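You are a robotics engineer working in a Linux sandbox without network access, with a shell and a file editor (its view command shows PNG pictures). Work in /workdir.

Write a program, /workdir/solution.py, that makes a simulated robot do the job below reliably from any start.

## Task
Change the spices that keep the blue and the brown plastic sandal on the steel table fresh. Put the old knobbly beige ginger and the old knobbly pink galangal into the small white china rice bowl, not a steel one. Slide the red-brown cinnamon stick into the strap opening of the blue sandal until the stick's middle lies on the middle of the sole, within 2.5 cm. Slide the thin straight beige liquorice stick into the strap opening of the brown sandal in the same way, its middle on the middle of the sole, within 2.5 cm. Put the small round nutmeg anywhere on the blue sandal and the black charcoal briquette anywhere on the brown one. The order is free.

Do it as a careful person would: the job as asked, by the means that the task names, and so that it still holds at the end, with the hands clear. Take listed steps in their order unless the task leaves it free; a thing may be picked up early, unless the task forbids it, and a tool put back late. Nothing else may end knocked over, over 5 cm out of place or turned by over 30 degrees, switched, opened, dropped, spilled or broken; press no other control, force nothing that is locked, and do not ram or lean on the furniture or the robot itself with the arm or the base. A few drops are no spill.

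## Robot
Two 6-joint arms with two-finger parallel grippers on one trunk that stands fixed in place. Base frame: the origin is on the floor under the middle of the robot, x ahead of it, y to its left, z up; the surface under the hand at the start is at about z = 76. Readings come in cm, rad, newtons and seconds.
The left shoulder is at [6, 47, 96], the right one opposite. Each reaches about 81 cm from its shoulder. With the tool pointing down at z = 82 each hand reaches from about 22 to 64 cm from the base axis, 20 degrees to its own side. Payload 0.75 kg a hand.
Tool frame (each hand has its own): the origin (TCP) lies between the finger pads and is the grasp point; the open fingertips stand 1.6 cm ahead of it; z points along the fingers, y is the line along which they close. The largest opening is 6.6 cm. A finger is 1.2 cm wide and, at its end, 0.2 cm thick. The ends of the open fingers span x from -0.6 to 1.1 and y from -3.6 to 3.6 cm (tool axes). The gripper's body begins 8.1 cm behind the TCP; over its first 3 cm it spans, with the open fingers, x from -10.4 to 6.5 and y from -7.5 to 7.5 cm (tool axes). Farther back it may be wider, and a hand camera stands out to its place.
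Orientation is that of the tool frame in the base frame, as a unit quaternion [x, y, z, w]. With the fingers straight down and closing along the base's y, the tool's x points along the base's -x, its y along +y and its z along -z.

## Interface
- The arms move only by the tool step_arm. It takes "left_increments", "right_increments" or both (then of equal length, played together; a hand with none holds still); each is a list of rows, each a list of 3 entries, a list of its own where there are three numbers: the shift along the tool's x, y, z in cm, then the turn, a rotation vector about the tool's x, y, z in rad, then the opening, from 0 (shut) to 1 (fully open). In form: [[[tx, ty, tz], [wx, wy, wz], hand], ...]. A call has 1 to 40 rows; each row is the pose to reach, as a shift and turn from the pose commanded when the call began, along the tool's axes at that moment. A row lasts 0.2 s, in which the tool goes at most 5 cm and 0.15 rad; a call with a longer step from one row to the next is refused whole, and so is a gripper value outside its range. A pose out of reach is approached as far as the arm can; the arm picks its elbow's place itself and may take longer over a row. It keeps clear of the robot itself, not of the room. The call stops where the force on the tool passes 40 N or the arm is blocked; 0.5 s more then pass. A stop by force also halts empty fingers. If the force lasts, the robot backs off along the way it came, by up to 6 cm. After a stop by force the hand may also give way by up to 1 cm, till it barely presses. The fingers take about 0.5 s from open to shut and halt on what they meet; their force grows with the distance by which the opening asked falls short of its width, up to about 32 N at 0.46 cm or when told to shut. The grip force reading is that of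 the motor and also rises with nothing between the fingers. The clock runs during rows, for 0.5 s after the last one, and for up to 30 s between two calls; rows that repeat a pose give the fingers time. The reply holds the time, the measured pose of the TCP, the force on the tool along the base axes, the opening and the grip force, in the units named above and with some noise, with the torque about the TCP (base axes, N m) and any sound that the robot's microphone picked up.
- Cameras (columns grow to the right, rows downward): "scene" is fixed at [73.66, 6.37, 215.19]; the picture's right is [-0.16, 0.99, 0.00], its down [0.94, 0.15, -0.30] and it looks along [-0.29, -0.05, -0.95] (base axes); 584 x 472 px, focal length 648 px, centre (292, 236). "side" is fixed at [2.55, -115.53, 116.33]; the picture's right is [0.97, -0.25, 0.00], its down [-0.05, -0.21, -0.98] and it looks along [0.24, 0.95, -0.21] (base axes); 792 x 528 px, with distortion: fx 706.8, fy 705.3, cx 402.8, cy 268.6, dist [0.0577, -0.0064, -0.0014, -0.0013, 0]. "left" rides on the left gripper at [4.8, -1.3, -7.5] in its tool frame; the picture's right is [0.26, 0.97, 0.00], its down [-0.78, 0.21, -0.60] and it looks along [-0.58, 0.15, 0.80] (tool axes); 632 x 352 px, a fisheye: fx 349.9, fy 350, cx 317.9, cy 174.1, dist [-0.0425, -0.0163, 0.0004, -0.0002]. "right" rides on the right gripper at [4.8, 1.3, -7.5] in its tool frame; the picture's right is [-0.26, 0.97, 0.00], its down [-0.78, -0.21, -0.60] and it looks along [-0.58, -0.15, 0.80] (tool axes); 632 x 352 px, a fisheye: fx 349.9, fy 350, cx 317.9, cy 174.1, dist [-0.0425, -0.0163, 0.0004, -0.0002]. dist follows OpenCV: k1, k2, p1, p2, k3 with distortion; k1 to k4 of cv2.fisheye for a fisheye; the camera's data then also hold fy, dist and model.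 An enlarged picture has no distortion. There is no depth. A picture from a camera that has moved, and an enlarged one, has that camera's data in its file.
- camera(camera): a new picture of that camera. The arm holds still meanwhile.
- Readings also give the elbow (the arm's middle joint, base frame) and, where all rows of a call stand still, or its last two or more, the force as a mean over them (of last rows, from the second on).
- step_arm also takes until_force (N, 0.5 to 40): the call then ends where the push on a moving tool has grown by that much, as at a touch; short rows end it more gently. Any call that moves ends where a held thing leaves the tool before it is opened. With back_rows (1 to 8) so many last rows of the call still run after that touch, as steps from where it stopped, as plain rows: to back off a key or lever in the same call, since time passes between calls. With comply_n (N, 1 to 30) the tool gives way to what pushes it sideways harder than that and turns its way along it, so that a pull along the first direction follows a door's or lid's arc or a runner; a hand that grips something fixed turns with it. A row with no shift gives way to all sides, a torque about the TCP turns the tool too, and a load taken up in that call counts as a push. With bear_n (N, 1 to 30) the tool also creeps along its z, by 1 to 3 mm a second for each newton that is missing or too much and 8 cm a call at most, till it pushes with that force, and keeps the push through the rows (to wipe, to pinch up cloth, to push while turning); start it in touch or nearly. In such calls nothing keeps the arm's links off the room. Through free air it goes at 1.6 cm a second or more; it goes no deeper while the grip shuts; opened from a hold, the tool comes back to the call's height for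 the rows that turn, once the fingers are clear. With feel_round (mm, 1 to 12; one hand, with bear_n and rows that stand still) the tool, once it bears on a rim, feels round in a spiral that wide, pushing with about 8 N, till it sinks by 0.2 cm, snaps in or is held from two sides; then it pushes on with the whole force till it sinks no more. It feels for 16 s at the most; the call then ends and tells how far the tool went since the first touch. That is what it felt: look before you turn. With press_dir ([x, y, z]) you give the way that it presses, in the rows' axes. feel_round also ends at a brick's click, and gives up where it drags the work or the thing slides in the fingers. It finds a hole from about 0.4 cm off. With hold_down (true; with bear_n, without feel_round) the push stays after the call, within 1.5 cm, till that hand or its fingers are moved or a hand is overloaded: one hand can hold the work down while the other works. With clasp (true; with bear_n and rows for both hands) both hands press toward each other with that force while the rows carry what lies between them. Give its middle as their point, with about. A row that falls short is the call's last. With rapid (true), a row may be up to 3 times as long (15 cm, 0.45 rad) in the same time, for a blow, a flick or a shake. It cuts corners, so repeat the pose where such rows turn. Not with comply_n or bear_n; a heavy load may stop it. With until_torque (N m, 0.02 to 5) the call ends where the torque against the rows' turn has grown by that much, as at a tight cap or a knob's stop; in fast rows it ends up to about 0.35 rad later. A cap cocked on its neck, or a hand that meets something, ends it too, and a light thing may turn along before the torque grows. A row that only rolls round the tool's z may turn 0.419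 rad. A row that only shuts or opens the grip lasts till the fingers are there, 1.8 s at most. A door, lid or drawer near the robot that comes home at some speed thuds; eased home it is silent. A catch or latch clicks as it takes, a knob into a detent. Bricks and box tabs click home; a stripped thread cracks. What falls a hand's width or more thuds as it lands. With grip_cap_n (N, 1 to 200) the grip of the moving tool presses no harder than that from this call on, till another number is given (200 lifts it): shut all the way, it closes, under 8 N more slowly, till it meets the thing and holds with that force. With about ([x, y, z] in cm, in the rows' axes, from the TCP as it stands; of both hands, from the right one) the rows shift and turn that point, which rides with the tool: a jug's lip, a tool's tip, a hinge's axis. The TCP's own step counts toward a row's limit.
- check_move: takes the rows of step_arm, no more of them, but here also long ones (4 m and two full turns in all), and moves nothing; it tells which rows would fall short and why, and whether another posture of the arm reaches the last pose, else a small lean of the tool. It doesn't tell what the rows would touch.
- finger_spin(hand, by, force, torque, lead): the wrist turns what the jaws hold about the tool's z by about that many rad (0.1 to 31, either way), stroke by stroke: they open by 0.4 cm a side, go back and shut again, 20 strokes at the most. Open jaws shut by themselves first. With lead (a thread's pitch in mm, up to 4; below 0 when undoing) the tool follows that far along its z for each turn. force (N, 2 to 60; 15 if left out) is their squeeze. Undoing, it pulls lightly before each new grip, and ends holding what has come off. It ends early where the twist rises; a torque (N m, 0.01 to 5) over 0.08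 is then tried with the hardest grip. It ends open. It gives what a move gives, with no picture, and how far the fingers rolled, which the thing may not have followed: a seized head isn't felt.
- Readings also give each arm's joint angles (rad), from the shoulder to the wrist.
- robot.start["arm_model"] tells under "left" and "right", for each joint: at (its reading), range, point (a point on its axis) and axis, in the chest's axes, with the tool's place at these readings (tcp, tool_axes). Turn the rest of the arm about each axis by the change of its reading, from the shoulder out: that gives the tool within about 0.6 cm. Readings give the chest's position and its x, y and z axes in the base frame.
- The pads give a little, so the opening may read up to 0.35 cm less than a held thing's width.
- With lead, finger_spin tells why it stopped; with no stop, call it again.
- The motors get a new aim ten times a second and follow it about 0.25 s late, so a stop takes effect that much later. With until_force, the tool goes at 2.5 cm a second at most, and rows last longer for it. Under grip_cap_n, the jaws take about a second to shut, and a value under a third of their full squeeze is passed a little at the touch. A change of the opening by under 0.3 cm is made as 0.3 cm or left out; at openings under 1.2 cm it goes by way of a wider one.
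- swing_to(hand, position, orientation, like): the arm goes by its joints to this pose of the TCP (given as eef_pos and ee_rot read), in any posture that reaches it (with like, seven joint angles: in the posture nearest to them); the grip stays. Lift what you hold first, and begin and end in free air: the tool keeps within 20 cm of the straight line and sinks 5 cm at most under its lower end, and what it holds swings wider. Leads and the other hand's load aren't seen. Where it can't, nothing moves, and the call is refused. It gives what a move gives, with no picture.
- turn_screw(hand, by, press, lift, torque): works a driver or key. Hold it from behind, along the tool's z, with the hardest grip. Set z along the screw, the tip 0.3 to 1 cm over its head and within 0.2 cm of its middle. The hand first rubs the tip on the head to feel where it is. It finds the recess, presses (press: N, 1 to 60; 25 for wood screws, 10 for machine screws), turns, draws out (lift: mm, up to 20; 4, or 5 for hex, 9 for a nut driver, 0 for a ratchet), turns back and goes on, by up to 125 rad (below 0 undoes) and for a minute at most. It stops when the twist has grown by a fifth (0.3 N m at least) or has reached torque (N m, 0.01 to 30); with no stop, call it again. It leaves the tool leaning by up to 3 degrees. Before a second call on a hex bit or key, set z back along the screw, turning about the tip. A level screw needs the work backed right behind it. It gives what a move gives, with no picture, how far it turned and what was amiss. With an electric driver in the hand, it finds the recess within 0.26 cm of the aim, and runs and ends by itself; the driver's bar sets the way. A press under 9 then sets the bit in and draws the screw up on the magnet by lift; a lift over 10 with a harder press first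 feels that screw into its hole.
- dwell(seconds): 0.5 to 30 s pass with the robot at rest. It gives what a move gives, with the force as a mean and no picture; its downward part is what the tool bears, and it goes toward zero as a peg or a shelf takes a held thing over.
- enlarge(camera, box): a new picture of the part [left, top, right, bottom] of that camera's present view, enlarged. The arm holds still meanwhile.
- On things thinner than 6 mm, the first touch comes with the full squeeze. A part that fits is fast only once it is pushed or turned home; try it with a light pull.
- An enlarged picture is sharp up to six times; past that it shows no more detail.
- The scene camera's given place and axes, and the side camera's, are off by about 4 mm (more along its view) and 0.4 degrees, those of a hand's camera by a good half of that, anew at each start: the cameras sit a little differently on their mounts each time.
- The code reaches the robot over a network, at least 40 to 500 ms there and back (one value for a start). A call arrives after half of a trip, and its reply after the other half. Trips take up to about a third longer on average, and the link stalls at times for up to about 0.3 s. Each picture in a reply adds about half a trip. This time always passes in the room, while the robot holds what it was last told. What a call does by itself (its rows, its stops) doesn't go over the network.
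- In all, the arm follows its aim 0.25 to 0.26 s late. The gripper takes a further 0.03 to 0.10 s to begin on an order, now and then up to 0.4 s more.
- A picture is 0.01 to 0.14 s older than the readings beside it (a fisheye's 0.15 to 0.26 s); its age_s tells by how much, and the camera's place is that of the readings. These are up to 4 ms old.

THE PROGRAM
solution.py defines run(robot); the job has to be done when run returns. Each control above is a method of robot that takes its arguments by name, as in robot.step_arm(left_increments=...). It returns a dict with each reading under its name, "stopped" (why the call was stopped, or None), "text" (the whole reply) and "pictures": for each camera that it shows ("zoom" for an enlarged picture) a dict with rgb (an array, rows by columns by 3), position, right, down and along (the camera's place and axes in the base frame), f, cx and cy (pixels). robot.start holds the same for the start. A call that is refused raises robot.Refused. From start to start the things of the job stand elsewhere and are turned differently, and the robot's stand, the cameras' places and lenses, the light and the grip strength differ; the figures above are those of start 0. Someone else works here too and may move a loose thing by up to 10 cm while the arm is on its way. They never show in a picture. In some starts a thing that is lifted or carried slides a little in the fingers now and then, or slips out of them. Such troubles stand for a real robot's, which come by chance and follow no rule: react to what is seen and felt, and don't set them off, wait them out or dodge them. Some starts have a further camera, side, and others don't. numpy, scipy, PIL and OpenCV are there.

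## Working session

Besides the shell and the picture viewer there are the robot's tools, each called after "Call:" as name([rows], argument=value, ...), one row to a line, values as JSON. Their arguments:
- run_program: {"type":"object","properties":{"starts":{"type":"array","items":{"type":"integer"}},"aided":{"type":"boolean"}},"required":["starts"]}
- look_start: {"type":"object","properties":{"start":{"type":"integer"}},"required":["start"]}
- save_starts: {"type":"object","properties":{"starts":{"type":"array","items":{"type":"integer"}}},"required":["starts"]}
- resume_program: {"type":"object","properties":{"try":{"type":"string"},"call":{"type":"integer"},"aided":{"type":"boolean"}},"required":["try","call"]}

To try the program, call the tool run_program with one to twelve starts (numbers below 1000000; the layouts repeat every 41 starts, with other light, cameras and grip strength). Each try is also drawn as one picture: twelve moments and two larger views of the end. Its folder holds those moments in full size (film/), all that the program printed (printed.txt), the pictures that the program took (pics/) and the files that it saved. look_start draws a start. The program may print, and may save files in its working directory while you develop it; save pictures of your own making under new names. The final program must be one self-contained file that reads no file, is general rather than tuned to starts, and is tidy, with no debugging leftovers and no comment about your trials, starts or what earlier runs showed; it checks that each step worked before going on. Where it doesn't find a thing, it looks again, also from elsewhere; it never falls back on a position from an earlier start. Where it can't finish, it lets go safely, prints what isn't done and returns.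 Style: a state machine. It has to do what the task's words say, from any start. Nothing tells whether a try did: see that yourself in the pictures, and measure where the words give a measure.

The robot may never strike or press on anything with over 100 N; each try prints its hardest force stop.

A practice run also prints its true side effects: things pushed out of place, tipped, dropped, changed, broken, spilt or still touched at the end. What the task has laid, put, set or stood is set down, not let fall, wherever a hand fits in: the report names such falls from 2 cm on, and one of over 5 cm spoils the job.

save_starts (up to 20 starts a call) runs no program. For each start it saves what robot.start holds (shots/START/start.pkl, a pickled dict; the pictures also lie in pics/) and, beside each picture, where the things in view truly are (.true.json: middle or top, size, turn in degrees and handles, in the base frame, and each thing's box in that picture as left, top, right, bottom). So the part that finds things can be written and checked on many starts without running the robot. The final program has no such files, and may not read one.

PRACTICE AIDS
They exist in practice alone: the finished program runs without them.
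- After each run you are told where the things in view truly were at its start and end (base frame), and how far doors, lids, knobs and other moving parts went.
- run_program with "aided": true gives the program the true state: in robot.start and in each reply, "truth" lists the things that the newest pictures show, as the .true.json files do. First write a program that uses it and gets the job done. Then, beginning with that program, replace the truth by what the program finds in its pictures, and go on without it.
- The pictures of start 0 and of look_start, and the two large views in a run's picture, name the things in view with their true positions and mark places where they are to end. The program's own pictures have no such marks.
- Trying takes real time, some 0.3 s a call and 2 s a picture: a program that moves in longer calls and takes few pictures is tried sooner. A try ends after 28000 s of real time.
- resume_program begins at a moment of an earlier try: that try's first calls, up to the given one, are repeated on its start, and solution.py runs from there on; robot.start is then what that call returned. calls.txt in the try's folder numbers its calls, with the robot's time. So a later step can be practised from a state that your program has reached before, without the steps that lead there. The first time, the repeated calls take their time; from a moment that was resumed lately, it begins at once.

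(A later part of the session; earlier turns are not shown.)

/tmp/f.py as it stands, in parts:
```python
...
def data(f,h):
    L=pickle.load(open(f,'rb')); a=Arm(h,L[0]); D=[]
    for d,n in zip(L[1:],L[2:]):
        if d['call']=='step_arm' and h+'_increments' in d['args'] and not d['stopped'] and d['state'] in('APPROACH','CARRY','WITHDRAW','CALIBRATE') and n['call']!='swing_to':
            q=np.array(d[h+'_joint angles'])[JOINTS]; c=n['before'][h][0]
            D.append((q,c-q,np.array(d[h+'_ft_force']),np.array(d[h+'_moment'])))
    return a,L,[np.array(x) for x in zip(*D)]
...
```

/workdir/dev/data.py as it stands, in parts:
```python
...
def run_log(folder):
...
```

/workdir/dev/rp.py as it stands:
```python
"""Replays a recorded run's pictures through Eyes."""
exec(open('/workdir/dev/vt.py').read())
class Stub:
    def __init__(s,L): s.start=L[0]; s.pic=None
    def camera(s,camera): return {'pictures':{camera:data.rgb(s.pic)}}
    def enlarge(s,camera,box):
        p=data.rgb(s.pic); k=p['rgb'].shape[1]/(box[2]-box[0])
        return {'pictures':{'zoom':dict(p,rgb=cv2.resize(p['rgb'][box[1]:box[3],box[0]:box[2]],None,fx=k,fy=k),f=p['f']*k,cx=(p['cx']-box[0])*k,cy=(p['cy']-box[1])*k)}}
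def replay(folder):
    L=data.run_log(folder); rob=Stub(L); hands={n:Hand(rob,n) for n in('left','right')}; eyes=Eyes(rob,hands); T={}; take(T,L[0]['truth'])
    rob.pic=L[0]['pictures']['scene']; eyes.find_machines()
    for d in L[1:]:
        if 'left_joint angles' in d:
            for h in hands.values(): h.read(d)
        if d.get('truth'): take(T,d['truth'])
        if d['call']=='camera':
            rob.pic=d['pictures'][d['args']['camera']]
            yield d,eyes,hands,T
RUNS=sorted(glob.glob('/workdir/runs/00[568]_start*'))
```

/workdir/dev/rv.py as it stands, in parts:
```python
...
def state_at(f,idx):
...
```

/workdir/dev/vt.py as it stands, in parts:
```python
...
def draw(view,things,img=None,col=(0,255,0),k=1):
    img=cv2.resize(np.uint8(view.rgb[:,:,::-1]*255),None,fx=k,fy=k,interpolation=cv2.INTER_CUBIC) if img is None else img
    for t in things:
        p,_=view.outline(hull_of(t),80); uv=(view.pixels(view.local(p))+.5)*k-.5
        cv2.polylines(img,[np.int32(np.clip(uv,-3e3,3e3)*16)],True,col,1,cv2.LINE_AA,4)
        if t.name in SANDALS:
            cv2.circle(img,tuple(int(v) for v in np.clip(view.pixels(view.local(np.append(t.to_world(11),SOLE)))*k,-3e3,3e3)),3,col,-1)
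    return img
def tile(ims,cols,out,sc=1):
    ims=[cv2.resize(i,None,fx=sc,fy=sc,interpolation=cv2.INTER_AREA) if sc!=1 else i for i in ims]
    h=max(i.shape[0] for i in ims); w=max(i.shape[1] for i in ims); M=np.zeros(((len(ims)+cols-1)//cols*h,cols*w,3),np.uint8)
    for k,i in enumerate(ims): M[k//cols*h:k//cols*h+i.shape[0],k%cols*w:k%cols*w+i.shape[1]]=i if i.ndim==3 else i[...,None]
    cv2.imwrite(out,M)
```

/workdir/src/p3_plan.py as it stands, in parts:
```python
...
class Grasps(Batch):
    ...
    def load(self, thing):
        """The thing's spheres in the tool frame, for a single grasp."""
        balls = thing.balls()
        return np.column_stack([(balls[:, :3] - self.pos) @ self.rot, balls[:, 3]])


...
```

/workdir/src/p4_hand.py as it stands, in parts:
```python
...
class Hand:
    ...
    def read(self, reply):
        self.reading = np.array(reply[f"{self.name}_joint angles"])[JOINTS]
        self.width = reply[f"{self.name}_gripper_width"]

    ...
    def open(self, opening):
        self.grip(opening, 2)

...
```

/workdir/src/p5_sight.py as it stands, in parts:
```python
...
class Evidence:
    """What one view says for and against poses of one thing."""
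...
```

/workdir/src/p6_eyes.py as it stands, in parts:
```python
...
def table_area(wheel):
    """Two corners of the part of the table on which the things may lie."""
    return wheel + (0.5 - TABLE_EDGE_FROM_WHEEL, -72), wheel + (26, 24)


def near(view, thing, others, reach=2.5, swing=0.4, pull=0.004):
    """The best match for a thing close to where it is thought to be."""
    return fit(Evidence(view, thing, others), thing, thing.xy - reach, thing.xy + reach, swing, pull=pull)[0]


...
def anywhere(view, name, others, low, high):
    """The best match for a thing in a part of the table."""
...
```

```bash
cd /workdir; tail -42 runs/011_start5/states.txt; cat runs/011_start5/printed.txt | tail; cat dev/lg.py dev/sm.py dev/tp.py dev/hard.py dev/data.py
```

```text
86 t203 cpu0.0 GRASP->CARRY liquorice l [28.3  9.2 83.7] w1.20
87 t210 cpu0.0 CARRY->CHECK_GOAL liquorice l [58.1 23.7 84.7] w1.20
89 t210 cpu0.5 CHECK_GOAL->PLACE liquorice l [58.2 23.7 84.7] w1.20
98 t226 cpu0.0 PLACE->CONFIRM liquorice l [58.7 24.2 85. ] w2.47
99 t226 cpu0.1 CONFIRM->WITHDRAW liquorice l [58.7 24.2 85. ] w2.47
102 t239 cpu0.2 WITHDRAW->SURVEY liquorice l [ 23.9  42.9 103. ] w2.47
103 t239 cpu0.4 SURVEY->CHOOSE liquorice l [ 23.9  42.9 103. ] w2.47
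103 t239 cpu0.0 CHOOSE->APPROACH cinnamon r [ 24.2 -43.3 102.8] w6.60 cost 0.4 stop False
104 t243 cpu0.0 APPROACH->AIM cinnamon r [ 34.2 -25.4  83.5] w4.20
106 t243 cpu0.4 AIM->GRASP cinnamon r [ 34.3 -25.2  83.4] w4.20
115 t258 cpu0.0 GRASP->CARRY cinnamon r [ 34.1 -25.6  83.7] w1.36
116 t263 cpu0.0 CARRY->CHECK_GOAL cinnamon r [44.7 -4.4 84.6] w1.36
118 t263 cpu0.4 CHECK_GOAL->PLACE cinnamon r [44.7 -4.6 84.5] w1.36
129 t283 cpu0.1 PLACE->CONFIRM cinnamon r [45.1 -4.9 84.8] w2.85
130 t283 cpu0.1 CONFIRM->WITHDRAW cinnamon r [45.1 -4.9 84.8] w2.85
132 t289 cpu0.1 WITHDRAW->SURVEY cinnamon r [ 24.  -43.  103.1] w2.85
134 t289 cpu3.1 SURVEY->CHOOSE cinnamon r [ 24.  -43.  103.1] w2.85
134 t289 cpu0.1 CHOOSE->APPROACH nutmeg r [ 24.  -43.  103.1] w2.85 cost 0.0 stop False
136 t302 cpu0.1 APPROACH->AIM nutmeg r [27.7 -7.8 83.6] w4.75
138 t302 cpu0.5 AIM->GRASP nutmeg r [27.8 -7.9 83.6] w4.75
144 t316 cpu0.0 GRASP->CARRY nutmeg r [27.6 -8.2 83.7] w2.35
146 t331 cpu0.1 CARRY->CHECK_GOAL nutmeg r [43.6 -4.4 85.4] w2.26
148 t331 cpu0.3 CHECK_GOAL->PLACE nutmeg r [43.5 -4.4 85.5] w2.26
157 t350 cpu0.0 PLACE->CONFIRM nutmeg r [44.3 -2.  85.3] w3.46
158 t350 cpu0.1 CONFIRM->WITHDRAW nutmeg r [44.3 -2.  85.3] w3.46
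160 t355 cpu0.1 WITHDRAW->SURVEY nutmeg r [ 24.2 -43.  103. ] w3.46
163 t355 cpu3.5 SURVEY->CHOOSE nutmeg r [ 24.2 -43.  103. ] w3.46
163 t355 cpu1.7 CHOOSE->APPROACH charcoal l [ 23.9  42.9 103. ] w2.47 cost 5.0 stop False
164 t365 cpu0.1 APPROACH->AIM charcoal l [32.3 23.9 88.5] w6.60
166 t365 cpu0.5 AIM->GRASP charcoal l [32.3 23.9 88.5] w6.60
171 t376 cpu0.0 GRASP->CARRY charcoal l [32.3 24.4 88.4] w3.90
173 t383 cpu0.1 CARRY->CHECK_GOAL charcoal l [60.7 10.  90.4] w3.74
175 t383 cpu0.4 CHECK_GOAL->RELOCATE charcoal l [60.6  9.9 90.3] w3.74
178 t386 cpu3.7 RELOCATE->CARRY charcoal l [48.  3. 96.] w3.74
180 t393 cpu0.0 CARRY->CHECK_GOAL charcoal l [60.9 10.  90.2] w3.74
182 t393 cpu0.2 CHECK_GOAL->PLACE charcoal l [60.9 10.  90.2] w3.74
191 t411 cpu0.1 PLACE->CONFIRM charcoal l [62.7 10.3 92.1] w4.97
192 t411 cpu0.0 CONFIRM->WITHDRAW charcoal l [62.7 10.3 92.1] w4.97
194 t417 cpu0.1 WITHDRAW->SURVEY charcoal l [ 24.2  43.  103.2] w4.97
196 t417 cpu3.6 SURVEY->CHOOSE charcoal l [ 24.2  43.  103.2] w4.97
196 t417 cpu1.0 CHOOSE->CHOOSE nutmeg l [ 24.2  43.  103.2] w4.97
196 t417 cpu0.0 CHOOSE->FINISHED nutmeg l [ 24.2  43.  103.2] w4.97
not done: nutmeg
import sys,pickle,numpy as np
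np.set_printoptions(precision=2,suppress=True,linewidth=200)
L=pickle.load(open(sys.argv[1]+'/log.pkl','rb'))
for d in L[int(sys.argv[2]):int(sys.argv[3])+1]:
    if d['call']=='step_arm':
        k=[k for k in d['args'] if k.endswith('increments')][0]; h=k.split('_')[0]; rows=d['args'][k]
        print(d['index'],d['state'],h[0],len(rows),'last',np.round(rows[-1][0],1),'pos',np.array(d[h+'_eef_pos']),'F',np.round(d[h+'_ft_force'],0),'w',d[h+'_gripper_width'],d[h+'_gripper_force'],'q',np.round(d[h+'_joint angles'],2)[[0,1,3,4,5,6]],(d['stopped'] or '')[:60])
    else: print(d['index'],d['state'],d['call'],d['args'])
"""Short account of recorded runs: sm.py folder..."""
exec(open('/workdir/dev/vt.py').read())
AB={'START':'','SURVEY':'s','CALIBRATE':'cal','SEARCH':'SEARCH','CHOOSE':'','APPROACH':'a','AIM':'i','GRASP':'g','CARRY':'c','CHECK_GOAL':'k','RELOCATE':'RELOC','PLACE':'p','CONFIRM':'','PUT_BACK':'BACK','LET_GO':'LETGO','WITHDRAW':'','NUDGE':'n'}
for f in sys.argv[1:]:
    L=pickle.load(open(f+'/log.pkl','rb')); out=''
    for l in open(f+'/states.txt'):
        w=l.split()
        if '->' not in l or not w[0].isdigit(): continue
        a,b=w[3].split('->')
        if a=='CHOOSE': out+=' | %s %s%s%s '%(w[0],w[4][:3],(':'+w[5]+w[-3]) if b=='APPROACH' else ':'+b,'*' if w[-1]=='True' else '')
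        out+=AB.get(a,a)+('!' if b=='None' else '')
    print(f.split('/')[-1],out)
    if not L[0].get('truth'): continue
    T={}; take(T,L[0]['truth']); P=dict(T); o=''
    for d in L[1:]:
        if d.get('truth'):
            take(T,d['truth'])
            for n,t in T.items():
                m=norm(t.xy-P[n].xy)
                if n!=d.get('name') and m>.5 or n in SANDALS+('bowl',) and m>.5: o+=' [%d %s %s %s %.1f]'%(d['index'],d['state'][:5],(d['name'] or '')[:3],n[:3],m)
                if m>.5: P[n]=t
    K={n:Thing(**t) for n,t in L[-1]['things'].items()}
    print('    moved:',o); print('    sticks',[T[GOAL[n]].to_local(T[n].xy).round(1).tolist() for n in STICKS],'belief',[K[GOAL[n]].to_local(K[n].xy).round(1).tolist() for n in STICKS if n in K and GOAL[n] in K],'on sole',[round(float(sole_gap(T[GOAL[n]],*T[n].xy)),1) for n in('nutmeg','charcoal')],'bowl',[round(float(norm(T[n].xy-T['bowl'].xy)),1) for n in ROOTS])
import sys,time,pickle,json
exec(open('/workdir/src/p1_core.py').read()+open('/workdir/src/p2_space.py').read()+open('/workdir/src/p3_plan.py').read())
sys.path.insert(0,'/workdir/dev')
from geo import load, truth
np.set_printoptions(precision=2,suppress=True,linewidth=200)
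NAMES={'ginger piece':'ginger','galangal piece':'galangal','cinnamon piece':'cinnamon','liquorice piece':'liquorice','nutmeg':'nutmeg','charcoal briquette':'charcoal','green-flowered rice bowl':'bowl'}
def true_things(i):
    L={}
    for c in('scene','side','left','right'):
        for t in truth(i,c): L[(t['name'],tuple(t['centre']))]=t
    T={};sand=[]
    for t in L.values():
        x,y,_=t['centre']
        if t['name'] in NAMES: T[NAMES[t['name']]]=Thing(NAMES[t['name']],x,y,np.radians(t['yaw']),t['foot_top_z'][0])
        if t['name']=='plastic sandal': sand.append(t)
        if t['name']=='sugar cane press wheel': hub=np.array([t['pivot'][0],t['pivot'][1]-1.2])
    for n,r in(('blue sandal','ginger'),('brown sandal','galangal')):
        t=min(sand,key=lambda t:norm(T[r].xy-t['centre'][:2])); T[n]=Thing(n,*t['centre'][:2],np.radians(t['yaw']))
    return T,hub
def park(arm):
    rot=turn(2,-arm.sign*np.radians(60))@FINGERS_DOWN
    return arm.solve(np.array([24,-arm.sign*43,103.]),rot)[0]
if __name__=='__main__':
  for i in map(int,sys.argv[1:]):
    s=load(i); arms=[Arm(h,s) for h in('left','right')]; T,hub=true_things(i)
    t0=time.time(); fixed=Space(); fixed.add_machine(PRESS,hub); fixed.add_machine(SHAVER,hub+(-3,-59.3)); fixed.add_machine({'boxes':[PLATFORM]},(0,0))
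    base={}
    for a,b in(arms,arms[::-1]):
        sp=Space(fixed.grid); sp.add_arm(b,park(b)); base[a.name]=sp
    out=[]
    for n in GOAL:
        for k in range(3):
            spaces={}
            for a in arms:
                sp=Space(base[a.name].grid)
                for m,t in T.items():
                    if m!=n and not(m in ROOTS and in_bowl(t,T['bowl'])): sp.add_thing(t)
                spaces[a.name]=sp
            P=Planner(arms,spaces,T,hub[0]-35.5).plan(T[n],k==0)
            if P is None: out.append(n[:3]+':NONE'); break
            g=P.grasp; a=P.arm; sp=spaces[a.name]; r0=g.route(T[n]); r1=P.place.route(T[n],g)
            q0=a.solve(*r0)[0]; q1=a.solve(*r1)[0]
            w=Wayfinder(sp,a,g.opening).find(park(a),q0[-1]); w2=Wayfinder(sp,a,T[n].shape.width,g.load(T[n])).find(q0[-1],q1[-1])
            room=min(sp.clearance(a,q0,g.opening,None,T[n].floor).min(),sp.clearance(a,q1,release_opening(T[n]),None,P.place.floor).min())
            Q=P.place.rot; c=P.place.pos
            out.append('%s:%s%.1f/t%d/%.1f%s'%(n[:3],a.name[0],P.cost,np.degrees(np.arccos(-r0[1][0,2,2])),room,('' if w is not None else ' NOWAY1')+('' if w2 is not None else ' NOWAY2')))
            T[n]=replace(T[n],x=c[0],y=c[1],yaw=np.arctan2(Q[1,0],Q[0,0]),floor=P.place.floor)
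            if not P.is_stop: break
    print(i,' '.join(out),'%.0fs'%(time.time()-t0),flush=True)
import sys; sys.path.insert(0,'/workdir/dev')
from tp import *
def setup(i,skip):
    s=load(i); arms=[Arm(h,s) for h in('left','right')]; T,hub=true_things(i)
    sp=Space(); sp.add_machine(PRESS,hub); sp.add_machine(SHAVER,hub+(-3,-59.3))
    for m,t in T.items():
        if m not in skip: sp.add_thing(t)
    return arms,T,hub,sp
tilt,az,spin=combinations(np.radians(np.arange(0,86,5)),np.radians(np.arange(-180,180,7.5)),np.radians(np.arange(0,360,7.5)))
R=turn(2,az)@turn(1,-tilt)@FINGERS_DOWN@turn(2,spin)
def scan(i,n,skip,pt,axis,opening,floor,s0):
    arms,T,hub,sp=setup(i,skip)
    P=pt(T); a=axis(T)
    pos=P-apply(R,(0.25,0,s0)); pos[:,2]=np.maximum(pos[:,2],floor+tip_depth(R,opening))
    print(i,n,P,'hub',hub,'axis',np.degrees(np.arctan2(a[1],a[0])).round())
    for arm in arms:
        q,ok=arm.solve(pos,R); idx=np.where(ok)[0]
        if not len(idx): print('   ',arm.name,'out of reach'); continue
        room=sp.clearance(arm,q[idx],opening,None,floor)
        y=R[idx,:,1]; mis=np.degrees(np.arcsin(np.abs(y@a))); roll=np.degrees(np.arcsin(np.abs(y[:,2])))
        o=[]
        for mm,rr in((8,8),(30,8),(45,8),(90,8),(15,16),(30,16),(10,36),(25,36),(10,55),(25,55)):
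            m=(mis<=mm)&(roll<=rr)
            if m.any():
                k=np.where(m)[0][np.argmax(room[m])]; o.append('m%d r%d: %.1f(t%d a%d)'%(mm,rr,room[k],np.degrees(tilt[idx[k]]),np.degrees(az[idx[k]])))
        print('   ',arm.name,' | '.join(o))
for i in (5,9,12): scan(i,'gal',['galangal'],lambda T:T['galangal'].centre,lambda T:T['galangal'].axis,4.2,SOLE,0.7)
scan(14,'gin',['ginger'],lambda T:T['ginger'].centre,lambda T:T['ginger'].axis,4.8,SOLE,0.7)
for i,s in((5,'brown'),(6,'brown'),(9,'brown'),(12,'brown'),(14,'blue')):
    scan(i,'stick',['galangal','ginger','charcoal'],lambda T:np.r_[T[s+' sandal'].to_world(-3.2),SOLE+.5],lambda T:T[s+' sandal'].axis,2.0,SOLE,1.25)
for i in(20,22):
  for h in(2.6,0): scan(i,'cha%d'%h,['charcoal','galangal'],lambda T:T['charcoal'].centre+(0,0,h),lambda T:UP,5.4,TABLE,0.7)
"""Pictures of recorded runs with their truth."""
import pickle,glob,os,cv2,numpy as np,json
def run_log(folder):
    L=pickle.load(open(folder+'/log.pkl','rb'))
    files=[f for f in sorted(glob.glob(folder+'/pics/*.png'),key=lambda f:int(os.path.basename(f).split('_')[0])) if not os.path.basename(f).startswith('000')]
    k=0
    for d in L:
        for c,p in d['pictures'].items():
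            if d['call']=='start': p['file']=f'{folder}/pics/000_{c}.png'
            elif k<len(files): p['file']=files[k]; k+=1; assert p['file'].endswith(c+'.png'),(p['file'],c)
    return L
def rgb(p): return dict(p,rgb=np.ascontiguousarray(cv2.imread(p['file'])[:,:,::-1]))
```

View /workdir/runs/011_start5/film.png

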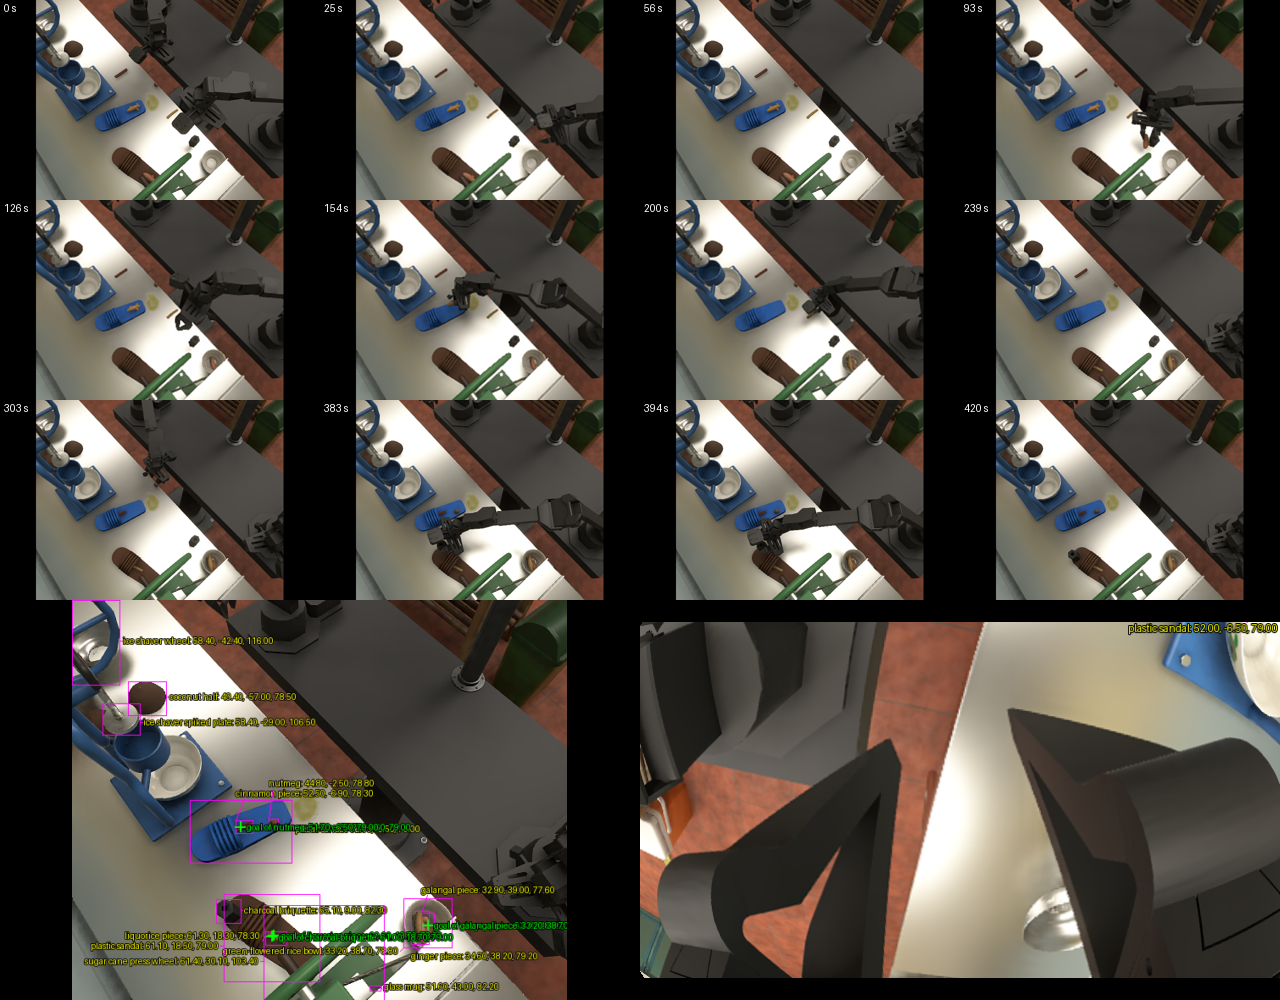

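```bash
cd /workdir; cat dev/rv.py dev/vt.py; python - <<'E'
import pickle
L=pickle.load(open('runs/011_start5/log.pkl','rb'))
for i in (134,146,148,157,158,160,161,162,163,164,194,195,196):
    d=L[i]; t=d['things'].get('nutmeg'); print(i,d['state'],d['call'],d['args'] if d['call']!='step_arm' else '',t and {k:(round(float(v),1) if not isinstance(v,(str,bool)) else v) for k,v in t.items()}, {k:round(float(v),2) for k,v in d['things']['blue sandal'].items() if k in('x','y','yaw')})
E
python dev/lg.py runs/011_start5 134 160
```

```text
"""Re-views a logged picture with the logged belief: rv.py folder:index[:name] ..."""
exec(open('/workdir/dev/rp.py').read())
def state_at(f,idx):
    L=data.run_log(f); rob=Stub(L); hands={n:Hand(rob,n) for n in('left','right')}; eyes=Eyes.__new__(Eyes)
    rob.start=dict(L[0],pictures={c:data.rgb(p) for c,p in L[0]['pictures'].items()}); eyes.__init__(rob,hands)
    rob.pic=[d for d in L if d['call']=='camera'][1]['pictures']['scene']; eyes.find_machines(); T={}
    for d in L[:idx+1]:
        if 'left_joint angles' in d:
            for h in hands.values(): h.read(d)
        if d.get('truth'): take(T,d['truth'])
    nx=L[min(idx+1,len(L)-1)]
    for n,h in hands.items(): h.correct(nx['offsets'][n][:6],nx['offsets'][n][6:]); h.load=d.get('loads',{}).get(n)
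    K={n:Thing(**t) for n,t in d['things'].items()}; c=d['args']['camera']; rob.pic=d['pictures'][c]
    return d,eyes,hands,K,T,(eyes.scene() if c=='scene' else eyes.from_hand(hands[c]))
if __name__=='__main__':
  ims=[]
  for a in sys.argv[1:]:
    f,idx,*n=a.split(':'); d,eyes,hands,K,T,v=state_at('/workdir/runs/'+f,int(idx)); n=n[0] if n else d['name']
    n=[m for m in Eyes.ORDER if m.startswith(n)][0]
    if d['state'] in('CHECK_GOAL','RELOCATE'): K.pop(d['name'])
    m=near(v,K[n],K.values(),2.0); e=Evidence(v,K[n],K.values())
    img=draw(v,[m.thing],draw(v,K.values(),col=(0,0,255))); cv2.putText(img,a+' q%.2f s%.2f'%(m.quality,m.seen),(5,20),0,.7,(0,0,255),2)
    E=e.image; ch=np.hypot(E[...,1],E[...,2]) if n=='bowl' else E[...,1]
    ims+=[img,np.uint8(np.clip(np.dstack([E[...,0]*100,ch*255,ch*255*(1-(E[...,3] if n=='bowl' else 0))]),0,255))]
    print(a,d['state'],{k[:3]:'%.1f/%.1f'%(x.quality,x.seen) for k in K for x in [near(v,K[k],K.values(),1.5,.2)] if x.seen>.2})
  tile(ims,4,'/workdir/view/a.png',.45)
"""Vision test helpers."""
import sys,time,pickle,glob,os
sys.path.insert(0,'/workdir/dev')
exec(''.join(open(f).read() for f in sorted(glob.glob('/workdir/src/p[1-6]*.py'))))
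import geo, data
np.set_printoptions(precision=2,suppress=True,linewidth=200)
NAMES={'ginger piece':'ginger','galangal piece':'galangal','cinnamon piece':'cinnamon','liquorice piece':'liquorice','nutmeg':'nutmeg','charcoal briquette':'charcoal','green-flowered rice bowl':'bowl'}
def take(T,lst):
    sand=[];hub=None
    for t in lst:
        x,y,_=t['centre']
        if t['name'] in NAMES: n=NAMES[t['name']]; T[n]=Thing(n,x,y,np.radians(t['yaw']),t['foot_top_z'][0],n=='charcoal' and t['tilt']>45)
        if t['name']=='plastic sandal': sand.append(t)
        if t['name']=='sugar cane press wheel': hub=np.array([t['pivot'][0],t['pivot'][1]-1.2])
    first=not all(s in T for s in SANDALS)
    key=[(n,T[r if first else n].xy) for n,r in zip(SANDALS,('ginger','galangal'))]
    for t in sand:
        n=min(key,key=lambda k:norm(k[1]-t['centre'][:2]))[0]; T[n]=Thing(n,*t['centre'][:2],np.radians(t['yaw']))
    return hub
def shot(i):
    L={}
    for c in('scene','side','left','right'):
        for t in geo.truth(i,c): L[(t['name'],tuple(t['centre']))]=t
    T={}; hub=take(T,L.values()); return geo.load(i),T,hub
def draw(view,things,img=None,col=(0,255,0),k=1):
    img=cv2.resize(np.uint8(view.rgb[:,:,::-1]*255),None,fx=k,fy=k,interpolation=cv2.INTER_CUBIC) if img is None else img
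    for t in things:
        p,_=view.outline(hull_of(t),80); uv=(view.pixels(view.local(p))+.5)*k-.5
        cv2.polylines(img,[np.int32(np.clip(uv,-3e3,3e3)*16)],True,col,1,cv2.LINE_AA,4)
        if t.name in SANDALS:
            cv2.circle(img,tuple(int(v) for v in np.clip(view.pixels(view.local(np.append(t.to_world(11),SOLE)))*k,-3e3,3e3)),3,col,-1)
    return img
def tile(ims,cols,out,sc=1):
    ims=[cv2.resize(i,None,fx=sc,fy=sc,interpolation=cv2.INTER_AREA) if sc!=1 else i for i in ims]
    h=max(i.shape[0] for i in ims); w=max(i.shape[1] for i in ims); M=np.zeros(((len(ims)+cols-1)//cols*h,cols*w,3),np.uint8)
    for k,i in enumerate(ims): M[k//cols*h:k//cols*h+i.shape[0],k%cols*w:k%cols*w+i.shape[1]]=i if i.ndim==3 else i[...,None]
    cv2.imwrite(out,M)
134 SURVEY enlarge {'camera': 'scene', 'box': [95, 192, 289, 349]} {'name': 'nutmeg', 'x': 27.9, 'y': -8.1, 'yaw': 0.0, 'floor': 76.0, 'fallen': False, 'sure': True} {'x': 52.29, 'y': -6.38, 'yaw': -0.22}
146 CARRY step_arm  {'name': 'nutmeg', 'x': 27.7, 'y': -8.0, 'yaw': 0.0, 'floor': 76.0, 'fallen': False, 'sure': True} {'x': 51.87, 'y': -6.26, 'yaw': -0.26}
148 CHECK_GOAL camera {'camera': 'scene'} {'name': 'nutmeg', 'x': 27.7, 'y': -8.0, 'yaw': 0.0, 'floor': 76.0, 'fallen': False, 'sure': True} {'x': 51.87, 'y': -6.26, 'yaw': -0.26}
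157 PLACE step_arm  {'name': 'nutmeg', 'x': 44.6, 'y': -1.6, 'yaw': -2.1, 'floor': 77.8, 'fallen': False, 'sure': False} {'x': 52.05, 'y': -5.54, 'yaw': -0.48}
158 CONFIRM camera {'camera': 'right'} {'name': 'nutmeg', 'x': 44.6, 'y': -1.6, 'yaw': -2.1, 'floor': 77.8, 'fallen': False, 'sure': False} {'x': 52.05, 'y': -5.54, 'yaw': -0.48}
160 WITHDRAW swing_to {'hand': 'right', 'position': [24.040895082672666, -43.50114076236181, 103.46303034757626], 'like': [0.2043184345981444, -0.5924461185514361, 0.0, 2.18899293700705, -0.011643220874140848, 1.5358807231130664, 1.2677693111359924], 'orientation': [0.5068552107457457, 0.8619993832868413, -0.0012360757686667478, 0.007302785063584607]} {'name': 'nutmeg', 'x': 44.6, 'y': -2.0, 'yaw': -2.1, 'floor': 77.8, 'fallen': False, 'sure': True} {'x': 52.05, 'y': -5.54, 'yaw': -0.48}
161 SURVEY camera {'camera': 'scene'} {'name': 'nutmeg', 'x': 44.6, 'y': -2.0, 'yaw': -2.1, 'floor': 77.8, 'fallen': False, 'sure': True} {'x': 52.05, 'y': -5.54, 'yaw': -0.48}
162 SURVEY enlarge {'camera': 'scene', 'box': [95, 192, 289, 349]} {'name': 'nutmeg', 'x': 44.6, 'y': -2.0, 'yaw': -2.1, 'floor': 77.8, 'fallen': False, 'sure': True} {'x': 52.05, 'y': -5.54, 'yaw': -0.48}
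163 SURVEY enlarge {'camera': 'scene', 'box': [139, 183, 333, 340]} {'name': 'nutmeg', 'x': 44.6, 'y': -2.0, 'yaw': -2.1, 'floor': 77.8, 'fallen': False, 'sure': True} {'x': 52.05, 'y': -5.54, 'yaw': -0.48}
164 APPROACH step_arm  {'name': 'nutmeg', 'x': 44.8, 'y': -2.1, 'yaw': -2.1, 'floor': 77.8, 'fallen': False, 'sure': True} {'x': 51.99, 'y': -6.26, 'yaw': -0.26}
194 WITHDRAW swing_to {'hand': 'left', 'position': [24.136605383713263, 42.333632313347735, 103.31596886035955], 'like': [0.17443250485485068, -0.5881582891159276, 0.0, 2.1928693220316138, 0.07275144576083457, 1.5186313930562387, 1.1608656601336413], 'orientation': [-0.474506913400097, 0.8794543039248364, -0.03417828026485319, -0.015334979678224376]} {'name': 'nutmeg', 'x': 44.8, 'y': -2.1, 'yaw': -2.1, 'floor': 77.8, 'fallen': False, 'sure': True} {'x': 51.99, 'y': -6.26, 'yaw': -0.26}
195 SURVEY camera {'camera': 'scene'} {'name': 'nutmeg', 'x': 44.8, 'y': -2.1, 'yaw': -2.1, 'floor': 77.8, 'fallen': False, 'sure': True} {'x': 51.99, 'y': -6.26, 'yaw': -0.26}
196 SURVEY enlarge {'camera': 'scene', 'box': [95, 192, 289, 349]} {'name': 'nutmeg', 'x': 44.8, 'y': -2.1, 'yaw': -2.1, 'floor': 77.8, 'fallen': False, 'sure': True} {'x': 51.99, 'y': -6.26, 'yaw': -0.26}
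134 SURVEY enlarge {'camera': 'scene', 'box': [95, 192, 289, 349]}
135 APPROACH r 22 last [11.1 15.6  2.3] pos [ 31.66 -26.66 100.7 ] F [-9. -9. -3.] w 4.75 0.0 q [ 0.68 -0.09  1.85 -0.01  1.38 -0.56] 
136 APPROACH r 22 last [-15.4  10.3  17. ] pos [27.62 -8.26 83.77] F [ 0. -0.  4.] w 4.75 0.1 q [ 1.07  0.48  1.66 -0.01  1.01 -2.06] 
137 AIM camera {'camera': 'right'}
138 AIM camera {'camera': 'scene'}
139 GRASP r 11 last [-0.4 -0.   5.3] pos [27.09 -8.47 78.6 ] F [2. 2. 6.] w 4.75 0.1 q [ 1.08  0.57  1.71 -0.03  0.86 -2.04] 
140 GRASP r 2 last [ 0.4 -0.1 -0.1] pos [27.27 -8.6  78.37] F [ -8. -13.   3.] w 4.75 0.1 q [ 1.07  0.57  1.71 -0.02  0.87 -2.06] 
141 GRASP r 3 last [ 0.  -0.3  0.3] pos [27.36 -8.36 78.16] F [ -6. -11.   5.] w 4.75 0.1 q [ 1.07  0.59  1.7  -0.01  0.86 -2.06] 
142 GRASP r 4 last [-0.7  0.5  0.7] pos [27.11 -8.61 77.62] F [ 1. -0.  9.] w 4.75 0.0 q [ 1.07  0.59  1.71 -0.01  0.85 -2.06] 
143 GRASP r 4 last [0. 0. 0.] pos [27.08 -8.56 77.62] F [-0. -2.  8.] w 2.37 11.0 q [ 1.07  0.59  1.71 -0.01  0.85 -2.06] 
144 GRASP r 13 last [ 0.9 -0.6 -8.4] pos [27.4  -8.57 83.87] F [  0.   2. -10.] w 2.35 10.8 q [ 1.07  0.47  1.68 -0.01  1.   -2.06] 
145 CARRY r 36 last [ 6.1  0.7 -7.1] pos [33.35 -8.94 92.99] F [-10. -14.  -2.] w 2.35 10.0 q [ 0.95  0.43  1.4  -0.01  1.32  0.42] 
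146 CARRY r 35 last [-10.8  -1.7   7.3] pos [43.4  -4.87 85.64] F [-18. -20.  -1.] w 2.26 11.6 q [ 0.85  0.88  0.86 -0.01  1.41  2.7 ] 
147 CHECK_GOAL camera {'camera': 'right'}
148 CHECK_GOAL camera {'camera': 'scene'}
149 PLACE r 18 last [ 2.5 -0.6  6.2] pos [44.09 -2.36 79.9 ] F [3. 3. 5.] w 2.26 11.1 q [ 0.87  1.09  0.64 -0.01  1.42  2.93] 
150 PLACE r 4 last [ 0.5  0.7 -1.4] pos [44.6  -2.27 80.14] F [-4. -2.  1.] w 2.26 11.7 q [ 0.86  1.1   0.61 -0.01  1.44  2.93] 
151 PLACE r 5 last [ 0.3 -0.5 -1.8] pos [44.15 -2.32 80.04] F [25. 28. -4.] w 2.26 11.0 q [ 0.87  1.09  0.63 -0.01  1.43  2.93] 
152 PLACE r 2 last [-0.   0.6 -0.2] pos [44.35 -2.49 80.12] F [ 8. 10. -6.] w 2.26 11.0 q [ 0.86  1.08  0.65 -0.01  1.41  2.93] 
153 PLACE r 9 last [-0.8 -0.8  3.4] pos [44.17 -2.49 79.41] F [-12. -16.   3.] w 2.26 11.2 q [ 0.87  1.1   0.64 -0.01  1.42  2.93] 
154 PLACE r 8 last [ 0.8  0.8 -3. ] pos [44.48 -2.38 79.79] F [ 6.  8. -7.] w 2.26 11.3 q [ 0.86  1.1   0.63 -0.01  1.42  2.93] 
155 PLACE r 2 last [-0.1 -0.  -0.2] pos [44.48 -2.44 80.09] F [-3. -1. -7.] w 2.26 11.2 q [ 0.86  1.09  0.62 -0.01  1.43  2.93] 
156 PLACE r 2 last [0. 0. 0.] pos [44.51 -2.46 80.15] F [23. 28. -4.] w 3.46 0.1 q [ 0.86  1.09  0.62 -0.01  1.43  2.93] 
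157 PLACE r 11 last [ 0.  -0.6 -5.8] pos [44.15 -2.44 85.45] F [ 2.  3. -9.] w 3.46 0.1 q [ 0.87  1.05  0.53 -0.01  1.58  2.94] 
158 CONFIRM camera {'camera': 'right'}
159 WITHDRAW r 19 last [-45.9   1.8 -16.5] pos [ 23.99 -43.45 103.05] F [12.  4.  4.] w 3.46 0.1 q [ 0.2  -0.58  2.2  -0.01  1.53  1.27] 
160 WITHDRAW swing_to {'hand': 'right', 'position': [24.040895082672666, -43.50114076236181, 103.46303034757626], 'like': [0.2043184345981444, -0.5924461185514361, 0.0, 2.18899293700705, -0.011643220874140848, 1.5358807231130664, 1.2677693111359924], 'orientation': [0.5068552107457457, 0.8619993832868413, -0.0012360757686667478, 0.007302785063584607]}
```

```bash
cd /workdir; python - <<'E'
import pickle,numpy as np
L=pickle.load(open('runs/011_start5/log.pkl','rb'))
last=None
for d in L:
    if d.get('things') and 'blue sandal' in d['things']:
        s=tuple(round(float(v),2) for k,v in d['things']['blue sandal'].items() if k in('x','y','yaw'))
        if s!=last: print(d['index'],d['state'],s)
        last=s
print([ (t['centre'],np.radians(t['yaw'])) for t in L[0]['truth'] if 'sandal' in t['name']])
E
python dev/rv.py 011_start5:161:blue 011_start5:103:blue
```

```text
9 CALIBRATE (51.87, -6.2, -0.26)
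76 APPROACH (51.99, -6.2, -0.26)
119 PLACE (52.29, -6.38, -0.22)
135 APPROACH (51.87, -6.26, -0.26)
149 PLACE (52.05, -5.54, -0.48)
164 APPROACH (51.99, -6.26, -0.26)
[([51.9, -6.5, 79.0], np.float64(-0.24434609527920614)), ([61.1, 18.5, 79.0], np.float64(-1.2915436464758039))]
011_start5:161:blue SURVEY {'blu': '1.0/1.0', 'bro': '0.9/0.7', 'bow': '0.8/0.5', 'liq': '0.9/0.6', 'gin': '0.7/1.0', 'cha': '1.0/1.0', 'nut': '0.5/1.0', 'cin': '0.6/0.5', 'gal': '0.5/0.8'}
011_start5:103:blue SURVEY {'blu': '1.0/1.0', 'bro': '0.9/0.7', 'bow': '0.8/0.5', 'liq': '0.9/0.6', 'cin': '0.9/1.0', 'gin': '0.7/1.0', 'cha': '1.0/1.0', 'nut': '0.9/1.0', 'gal': '0.4/1.0'}
```

View /workdir/view/a.png

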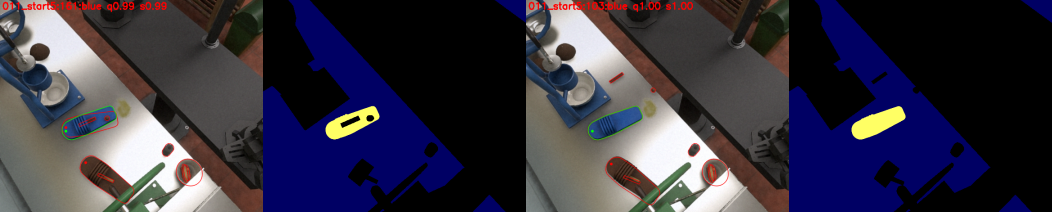

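```bash
cd /workdir; cat dev/rp.py; cat > /tmp/t1.py <<'E'
import sys; sys.argv=['x']
exec(open('/workdir/dev/rv.py').read().split("if __name__=='__main__':\n  ims")[0].replace("exec(open('/workdir/dev/rp.py').read())","exec(open('/workdir/dev/rp.py').read().split('if __name__')[0])"))
d,eyes,hands,K,T,v=state_at('/workdir/runs/011_start5',195)
L=data.run_log('/workdir/runs/011_start5')
n='nutmeg'; oth={k:t for k,t in K.items() if k!=n}
print(near(v,K[n],oth.values())); m=anywhere(v,n,oth.values(),*table_area(eyes.wheel)); print(m)
for k in K: print(k,K[k].xy,T[k].xy,round(near(v,K[k],K.values()).quality,2))
print(L[196]['args'])
d,eyes,hands,K,T,v2=state_at('/workdir/runs/011_start5',147); K.pop('nutmeg')
m=near(v2,K['blue sandal'],K.values(),1.5,.15,pull=.06); print(m)
e=Evidence(v2,K['blue sandal'],K.values()).image
tile([draw(v2,[m.thing],draw(v2,K.values(),col=(0,0,255))),np.uint8(np.dstack([e[...,0]*100,e[...,1]*255,e[...,1]*255]))],2,'/workdir/view/a.png',.7)
E
python /tmp/t1.py
```

```text
"""Replays a recorded run's pictures through Eyes."""
exec(open('/workdir/dev/vt.py').read())
class Stub:
    def __init__(s,L): s.start=L[0]; s.pic=None
    def camera(s,camera): return {'pictures':{camera:data.rgb(s.pic)}}
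    def enlarge(s,camera,box):
        p=data.rgb(s.pic); k=p['rgb'].shape[1]/(box[2]-box[0])
        return {'pictures':{'zoom':dict(p,rgb=cv2.resize(p['rgb'][box[1]:box[3],box[0]:box[2]],None,fx=k,fy=k),f=p['f']*k,cx=(p['cx']-box[0])*k,cy=(p['cy']-box[1])*k)}}
def replay(folder):
    L=data.run_log(folder); rob=Stub(L); hands={n:Hand(rob,n) for n in('left','right')}; eyes=Eyes(rob,hands); T={}; take(T,L[0]['truth'])
    rob.pic=L[0]['pictures']['scene']; eyes.find_machines()
    for d in L[1:]:
        if 'left_joint angles' in d:
            for h in hands.values(): h.read(d)
        if d.get('truth'): take(T,d['truth'])
        if d['call']=='camera':
            rob.pic=d['pictures'][d['args']['camera']]
            yield d,eyes,hands,T
RUNS=sorted(glob.glob('/workdir/runs/00[568]_start*'))
Match(thing=Thing(name='nutmeg', x=np.float64(44.72588993445781), y=np.float64(-2.0383133049931605), yaw=np.float64(-2.05599785884932), floor=77.8, fallen=False, sure=True), score=np.float32(0.4632504), seen=np.float32(1.0))
Match(thing=Thing(name='nutmeg', x=np.float64(62.460000000000015), y=np.float64(7.750000000000001), yaw=np.float64(0.0), floor=77.8, fallen=False, sure=True), score=np.float32(0.68575245), seen=np.float32(1.0))
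blue sandal [51.99 -6.26] [52.  -6.5] 0.99
brown sandal [61.89 18.88] [61.1 18.5] 0.94
bowl [33.45 38.64] [33.2 38.7] 0.8
liquorice [60.95 18.46] [61.3 18.3] 0.94
ginger [34.34 38.05] [34.6 38.2] 0.71
cinnamon [53.05 -6.64] [52.5 -6.9] 0.48
galangal [33.56 38.35] [32.9 39. ] 0.4
nutmeg [44.79 -2.1 ] [44.8 -2.5] 0.46
charcoal [65.61  9.95] [65.1  9. ] 0.8
{'camera': 'scene', 'box': [95, 192, 289, 349]}
Match(thing=Thing(name='blue sandal', x=np.float64(52.05000000000001), y=np.float64(-5.539999999999999), yaw=np.float64(-0.4817108735504352), floor=76.0, fallen=False, sure=True), score=np.float32(0.3889317), seen=np.float32(0.45100912))
```

View /workdir/view/a.png

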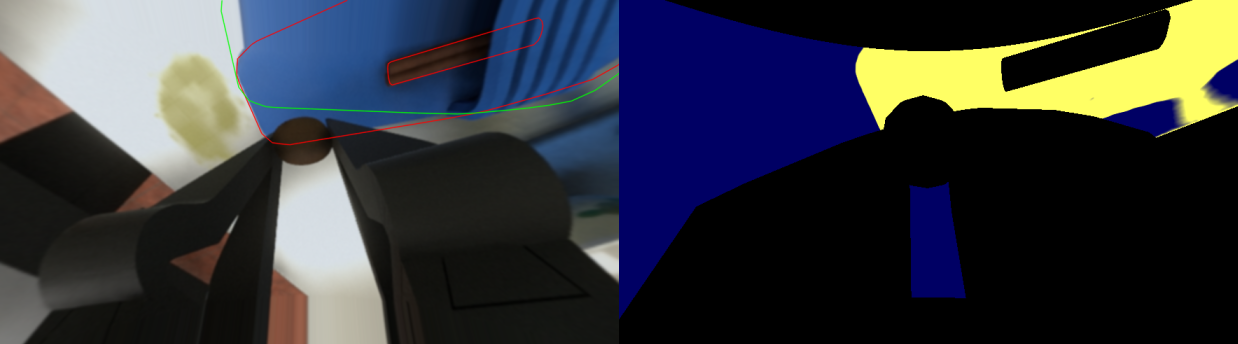

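```bash
cd /workdir; sed -n '/^7[0-9] /,/^13[0-9] /p' runs/011_start16/states.txt | head -40; python dev/lg.py runs/011_start16 116 132;  cat runs/011_start16/printed.txt; python - <<'E'
import pickle,numpy as np
L=pickle.load(open('runs/011_start16/log.pkl','rb'))
last=None
for d in L:
    for t in d.get('truth') or []:
        if t['name'].startswith('ginger'):
            s=(t['centre'],t['yaw'])
            if s!=last: print(d['index'],d['state'],s)
            last=s
print([(t['name'],t['centre']) for t in L[0]['truth']])
E
```

```text
71 t202 cpu0.1 WITHDRAW->SURVEY galangal l [ 24.   42.8 102.9] w4.49
72 t202 cpu0.3 SURVEY->CHOOSE galangal l [ 24.   42.8 102.9] w4.49
72 t202 cpu1.4 CHOOSE->APPROACH ginger r [ 24. -43. 103.] w4.53 cost 12.6 stop True
75 t211 cpu0.1 APPROACH->AIM ginger r [ 67.  -19.   85.4] w6.45
77 t211 cpu0.4 AIM->GRASP ginger r [ 66.9 -18.9  85.3] w6.45
85 t231 cpu0.0 GRASP->CARRY ginger r [ 67.3 -19.   85.7] w2.07
86 t239 cpu0.1 CARRY->CHECK_GOAL ginger r [ 40.9 -18.3  84.7] w2.07
88 t239 cpu0.5 CHECK_GOAL->PLACE ginger r [ 40.9 -18.3  84.7] w2.07
95 t252 cpu0.0 PLACE->CONFIRM ginger r [ 40.6 -18.7  84.5] w4.36
96 t252 cpu0.1 CONFIRM->WITHDRAW ginger r [ 40.6 -18.7  84.5] w4.36
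98 t261 cpu0.0 WITHDRAW->SURVEY ginger r [ 24.1 -42.9 103.1] w4.36
99 t261 cpu0.3 SURVEY->CHOOSE ginger r [ 24.1 -42.9 103.1] w4.36
99 t261 cpu0.5 CHOOSE->APPROACH ginger l [ 24.   42.8 102.9] w4.49 cost 4.1 stop False
102 t276 cpu0.1 APPROACH->AIM ginger l [ 34.9 -13.8  82.7] w5.90
104 t276 cpu0.6 AIM->WITHDRAW ginger l [ 34.8 -14.1  82.6] w5.90
107 t290 cpu0.1 WITHDRAW->SURVEY ginger l [ 24.   42.8 103.1] w5.90
108 t290 cpu0.4 SURVEY->CHOOSE ginger l [ 24.   42.8 103.1] w5.90
108 t290 cpu1.4 CHOOSE->APPROACH ginger l [ 24.   42.8 103.1] w5.90 cost 6.9 stop False
110 t305 cpu0.1 APPROACH->AIM ginger l [ 35.  -13.1  82.4] w5.90
112 t305 cpu0.5 AIM->WITHDRAW ginger l [ 35.  -13.1  82.4] w5.90
115 t319 cpu0.1 WITHDRAW->SURVEY ginger l [ 23.9  43.  102.8] w5.90
116 t319 cpu0.4 SURVEY->CHOOSE ginger l [ 23.9  43.  102.8] w5.90
116 t319 cpu1.3 CHOOSE->APPROACH ginger l [ 23.9  43.  102.8] w5.90 cost 7.1 stop False
119 t332 cpu0.1 APPROACH->AIM ginger l [ 34.9 -13.8  82.5] w5.90
121 t332 cpu0.6 AIM->GRASP ginger l [ 34.8 -13.5  82.4] w5.90
129 t353 cpu0.0 GRASP->CARRY ginger l [ 35.  -13.8  82.9] w2.86
130 t359 cpu0.1 CARRY->None ginger l [34.9 28.8 92.1] w0.00
116 SURVEY camera {'camera': 'scene'}
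117 APPROACH l 28 last [ 41.5 -38.9  22. ] pos [ 34.97 -12.72  82.32] F [ 0. -2.  4.] w 5.9 0.1 q [ 1.21  0.88  1.15 -0.65  0.5   0.88] 
118 APPROACH l 7 last [-2.8 -0.1 -2.1] pos [ 34.97 -12.8   82.99] F [  6. -17.  -7.] w 5.9 0.1 q [ 1.21  0.87  1.15 -0.66  0.5   0.9 ] 
119 APPROACH l 6 last [2.7 0.1 1.8] pos [ 34.89 -12.75  82.59] F [ 1. -0.  6.] w 5.9 0.0 q [ 1.21  0.88  1.16 -0.68  0.49  0.91] 
120 AIM camera {'camera': 'left'}
121 AIM camera {'camera': 'scene'}
122 GRASP l 20 last [-0.3  0.3  5.3] pos [ 37.28 -15.18  78.46] F [-8. 18.  7.] w 5.9 0.0 q [ 1.16  1.07  0.92 -0.44  0.48  0.59] 
123 GRASP l 4 last [-0.8 -0.8 -0.8] pos [ 37.11 -15.4   78.43] F [  7. -18.  -2.] w 5.9 0.0 q [ 1.16  1.07  0.93 -0.46  0.46  0.6 ] 
124 GRASP l 4 last [-1.4 -0.1 -1. ] pos [ 36.86 -15.27  78.23] F [ 1.  0. -9.] w 5.9 0.0 q [ 1.17  1.07  0.93 -0.45  0.47  0.58] 
125 GRASP l 3 last [-0.9  0.8 -0.2] pos [ 37.51 -15.47  79.19] F [  4. -11.  -8.] w 5.9 0.0 q [ 1.16  1.06  0.92 -0.48  0.46  0.61] 
126 GRASP l 9 last [ 3.3 -0.7  1.8] pos [ 37.05 -15.6   78.54] F [-4. 12.  5.] w 5.9 0.0 q [ 1.17  1.07  0.92 -0.46  0.46  0.6 ] 
127 GRASP l 3 last [0.6 0.1 0.3] pos [ 37.01 -15.58  78.28] F [ 3. -7.  4.] w 5.9 0.0 q [ 1.17  1.07  0.92 -0.47  0.45  0.61] 
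128 GRASP l 4 last [0. 0. 0.] pos [ 36.84 -15.55  77.92] F [-5. 12.  3.] w 2.86 14.3 q [ 1.17  1.08  0.92 -0.46  0.45  0.6 ] 
129 GRASP l 16 last [-3.3  0.  -7.3] pos [ 35.06 -13.16  83.05] F [ 10. -24.  -7.] w 2.86 14.7 q [ 1.18  0.87  1.16 -0.52  0.43  0.67] 
130 CARRY l 27 last [ 19.6  28.7 -22.6] pos [34.93 29.74 92.48] F [-2.  2. -2.] w 0.0 0.0 q [ 1.   -0.09  2.58 -1.63  0.84  2.35] stopped in row 24 (left hand): the held thing left the tool;
131 LET_GO l 2 last [0. 0. 0.] pos [34.94 29.73 92.49] F [-2.  2. -0.] w 2.99 0.0 q [ 1.   -0.09  2.58 -1.63  0.84  2.35] 
132 WITHDRAW l 19 last [ -4.1  14.1 -15.1] pos [ 23.53  43.27 103.37] F [ 1. -3. -9.] w 2.99 0.2 q [ 0.18 -0.6   2.2   0.02  1.55  1.21] 
carry interrupted: stopped in row 24 (left hand): the held thing left the tool; the commanded pose is now the measured one
not done: ginger
0 None ([69.9, -17.4, 78.8], -12.0)
83 GRASP ([70.0, -17.4, 78.8], -12.0)
84 GRASP ([70.6, -17.0, 79.1], 3.0)
85 GRASP ([68.6, -18.3, 84.9], 3.0)
86 CARRY ([38.9, -16.8, 83.7], 126.0)
89 PLACE ([36.5, -15.7, 78.1], 126.0)
90 PLACE ([36.5, -15.7, 77.6], 126.0)
91 PLACE ([36.6, -15.7, 77.5], 126.0)
94 PLACE ([36.5, -15.7, 77.0], 127.0)
128 GRASP ([36.5, -15.7, 77.1], 128.0)
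129 GRASP ([34.7, -13.3, 82.2], 128.0)
130 CARRY ([32.5, 1.2, 2.0], -165.0)
131 LET_GO ([32.9, -1.0, 1.0], -157.0)
[('ginger piece', [69.9, -17.4, 78.8]), ('green-flowered rice bowl', [42.5, 27.9, 78.8]), ('galangal piece', [53.9, -0.2, 78.9]), ('cinnamon piece', [37.7, -35.6, 76.5]), ('plastic sandal', [62.9, -15.8, 79.0]), ('liquorice piece', [37.9, -8.1, 76.5]), ('plastic sandal', [46.7, -0.4, 79.0]), ('nutmeg', [35.1, -32.0, 76.9]), ('charcoal briquette', [40.8, 11.8, 80.5]), ('sugar cane press wheel', [66.4, 15.0, 103.4]), ('glass mug', [56.6, 28.0, 82.2]), ('ice shaver spiked plate', [63.4, -44.0, 106.5]), ('sugar cane press lower roller', [66.4, 28.0, 96.8]), ('sugar cane press upper roller', [66.4, 28.0, 105.5]), ('ice shaver clamp', [63.4, -44.0, 119.4]), ('green-flowered soup bowl', [61.9, -44.0, 81.1])]
```

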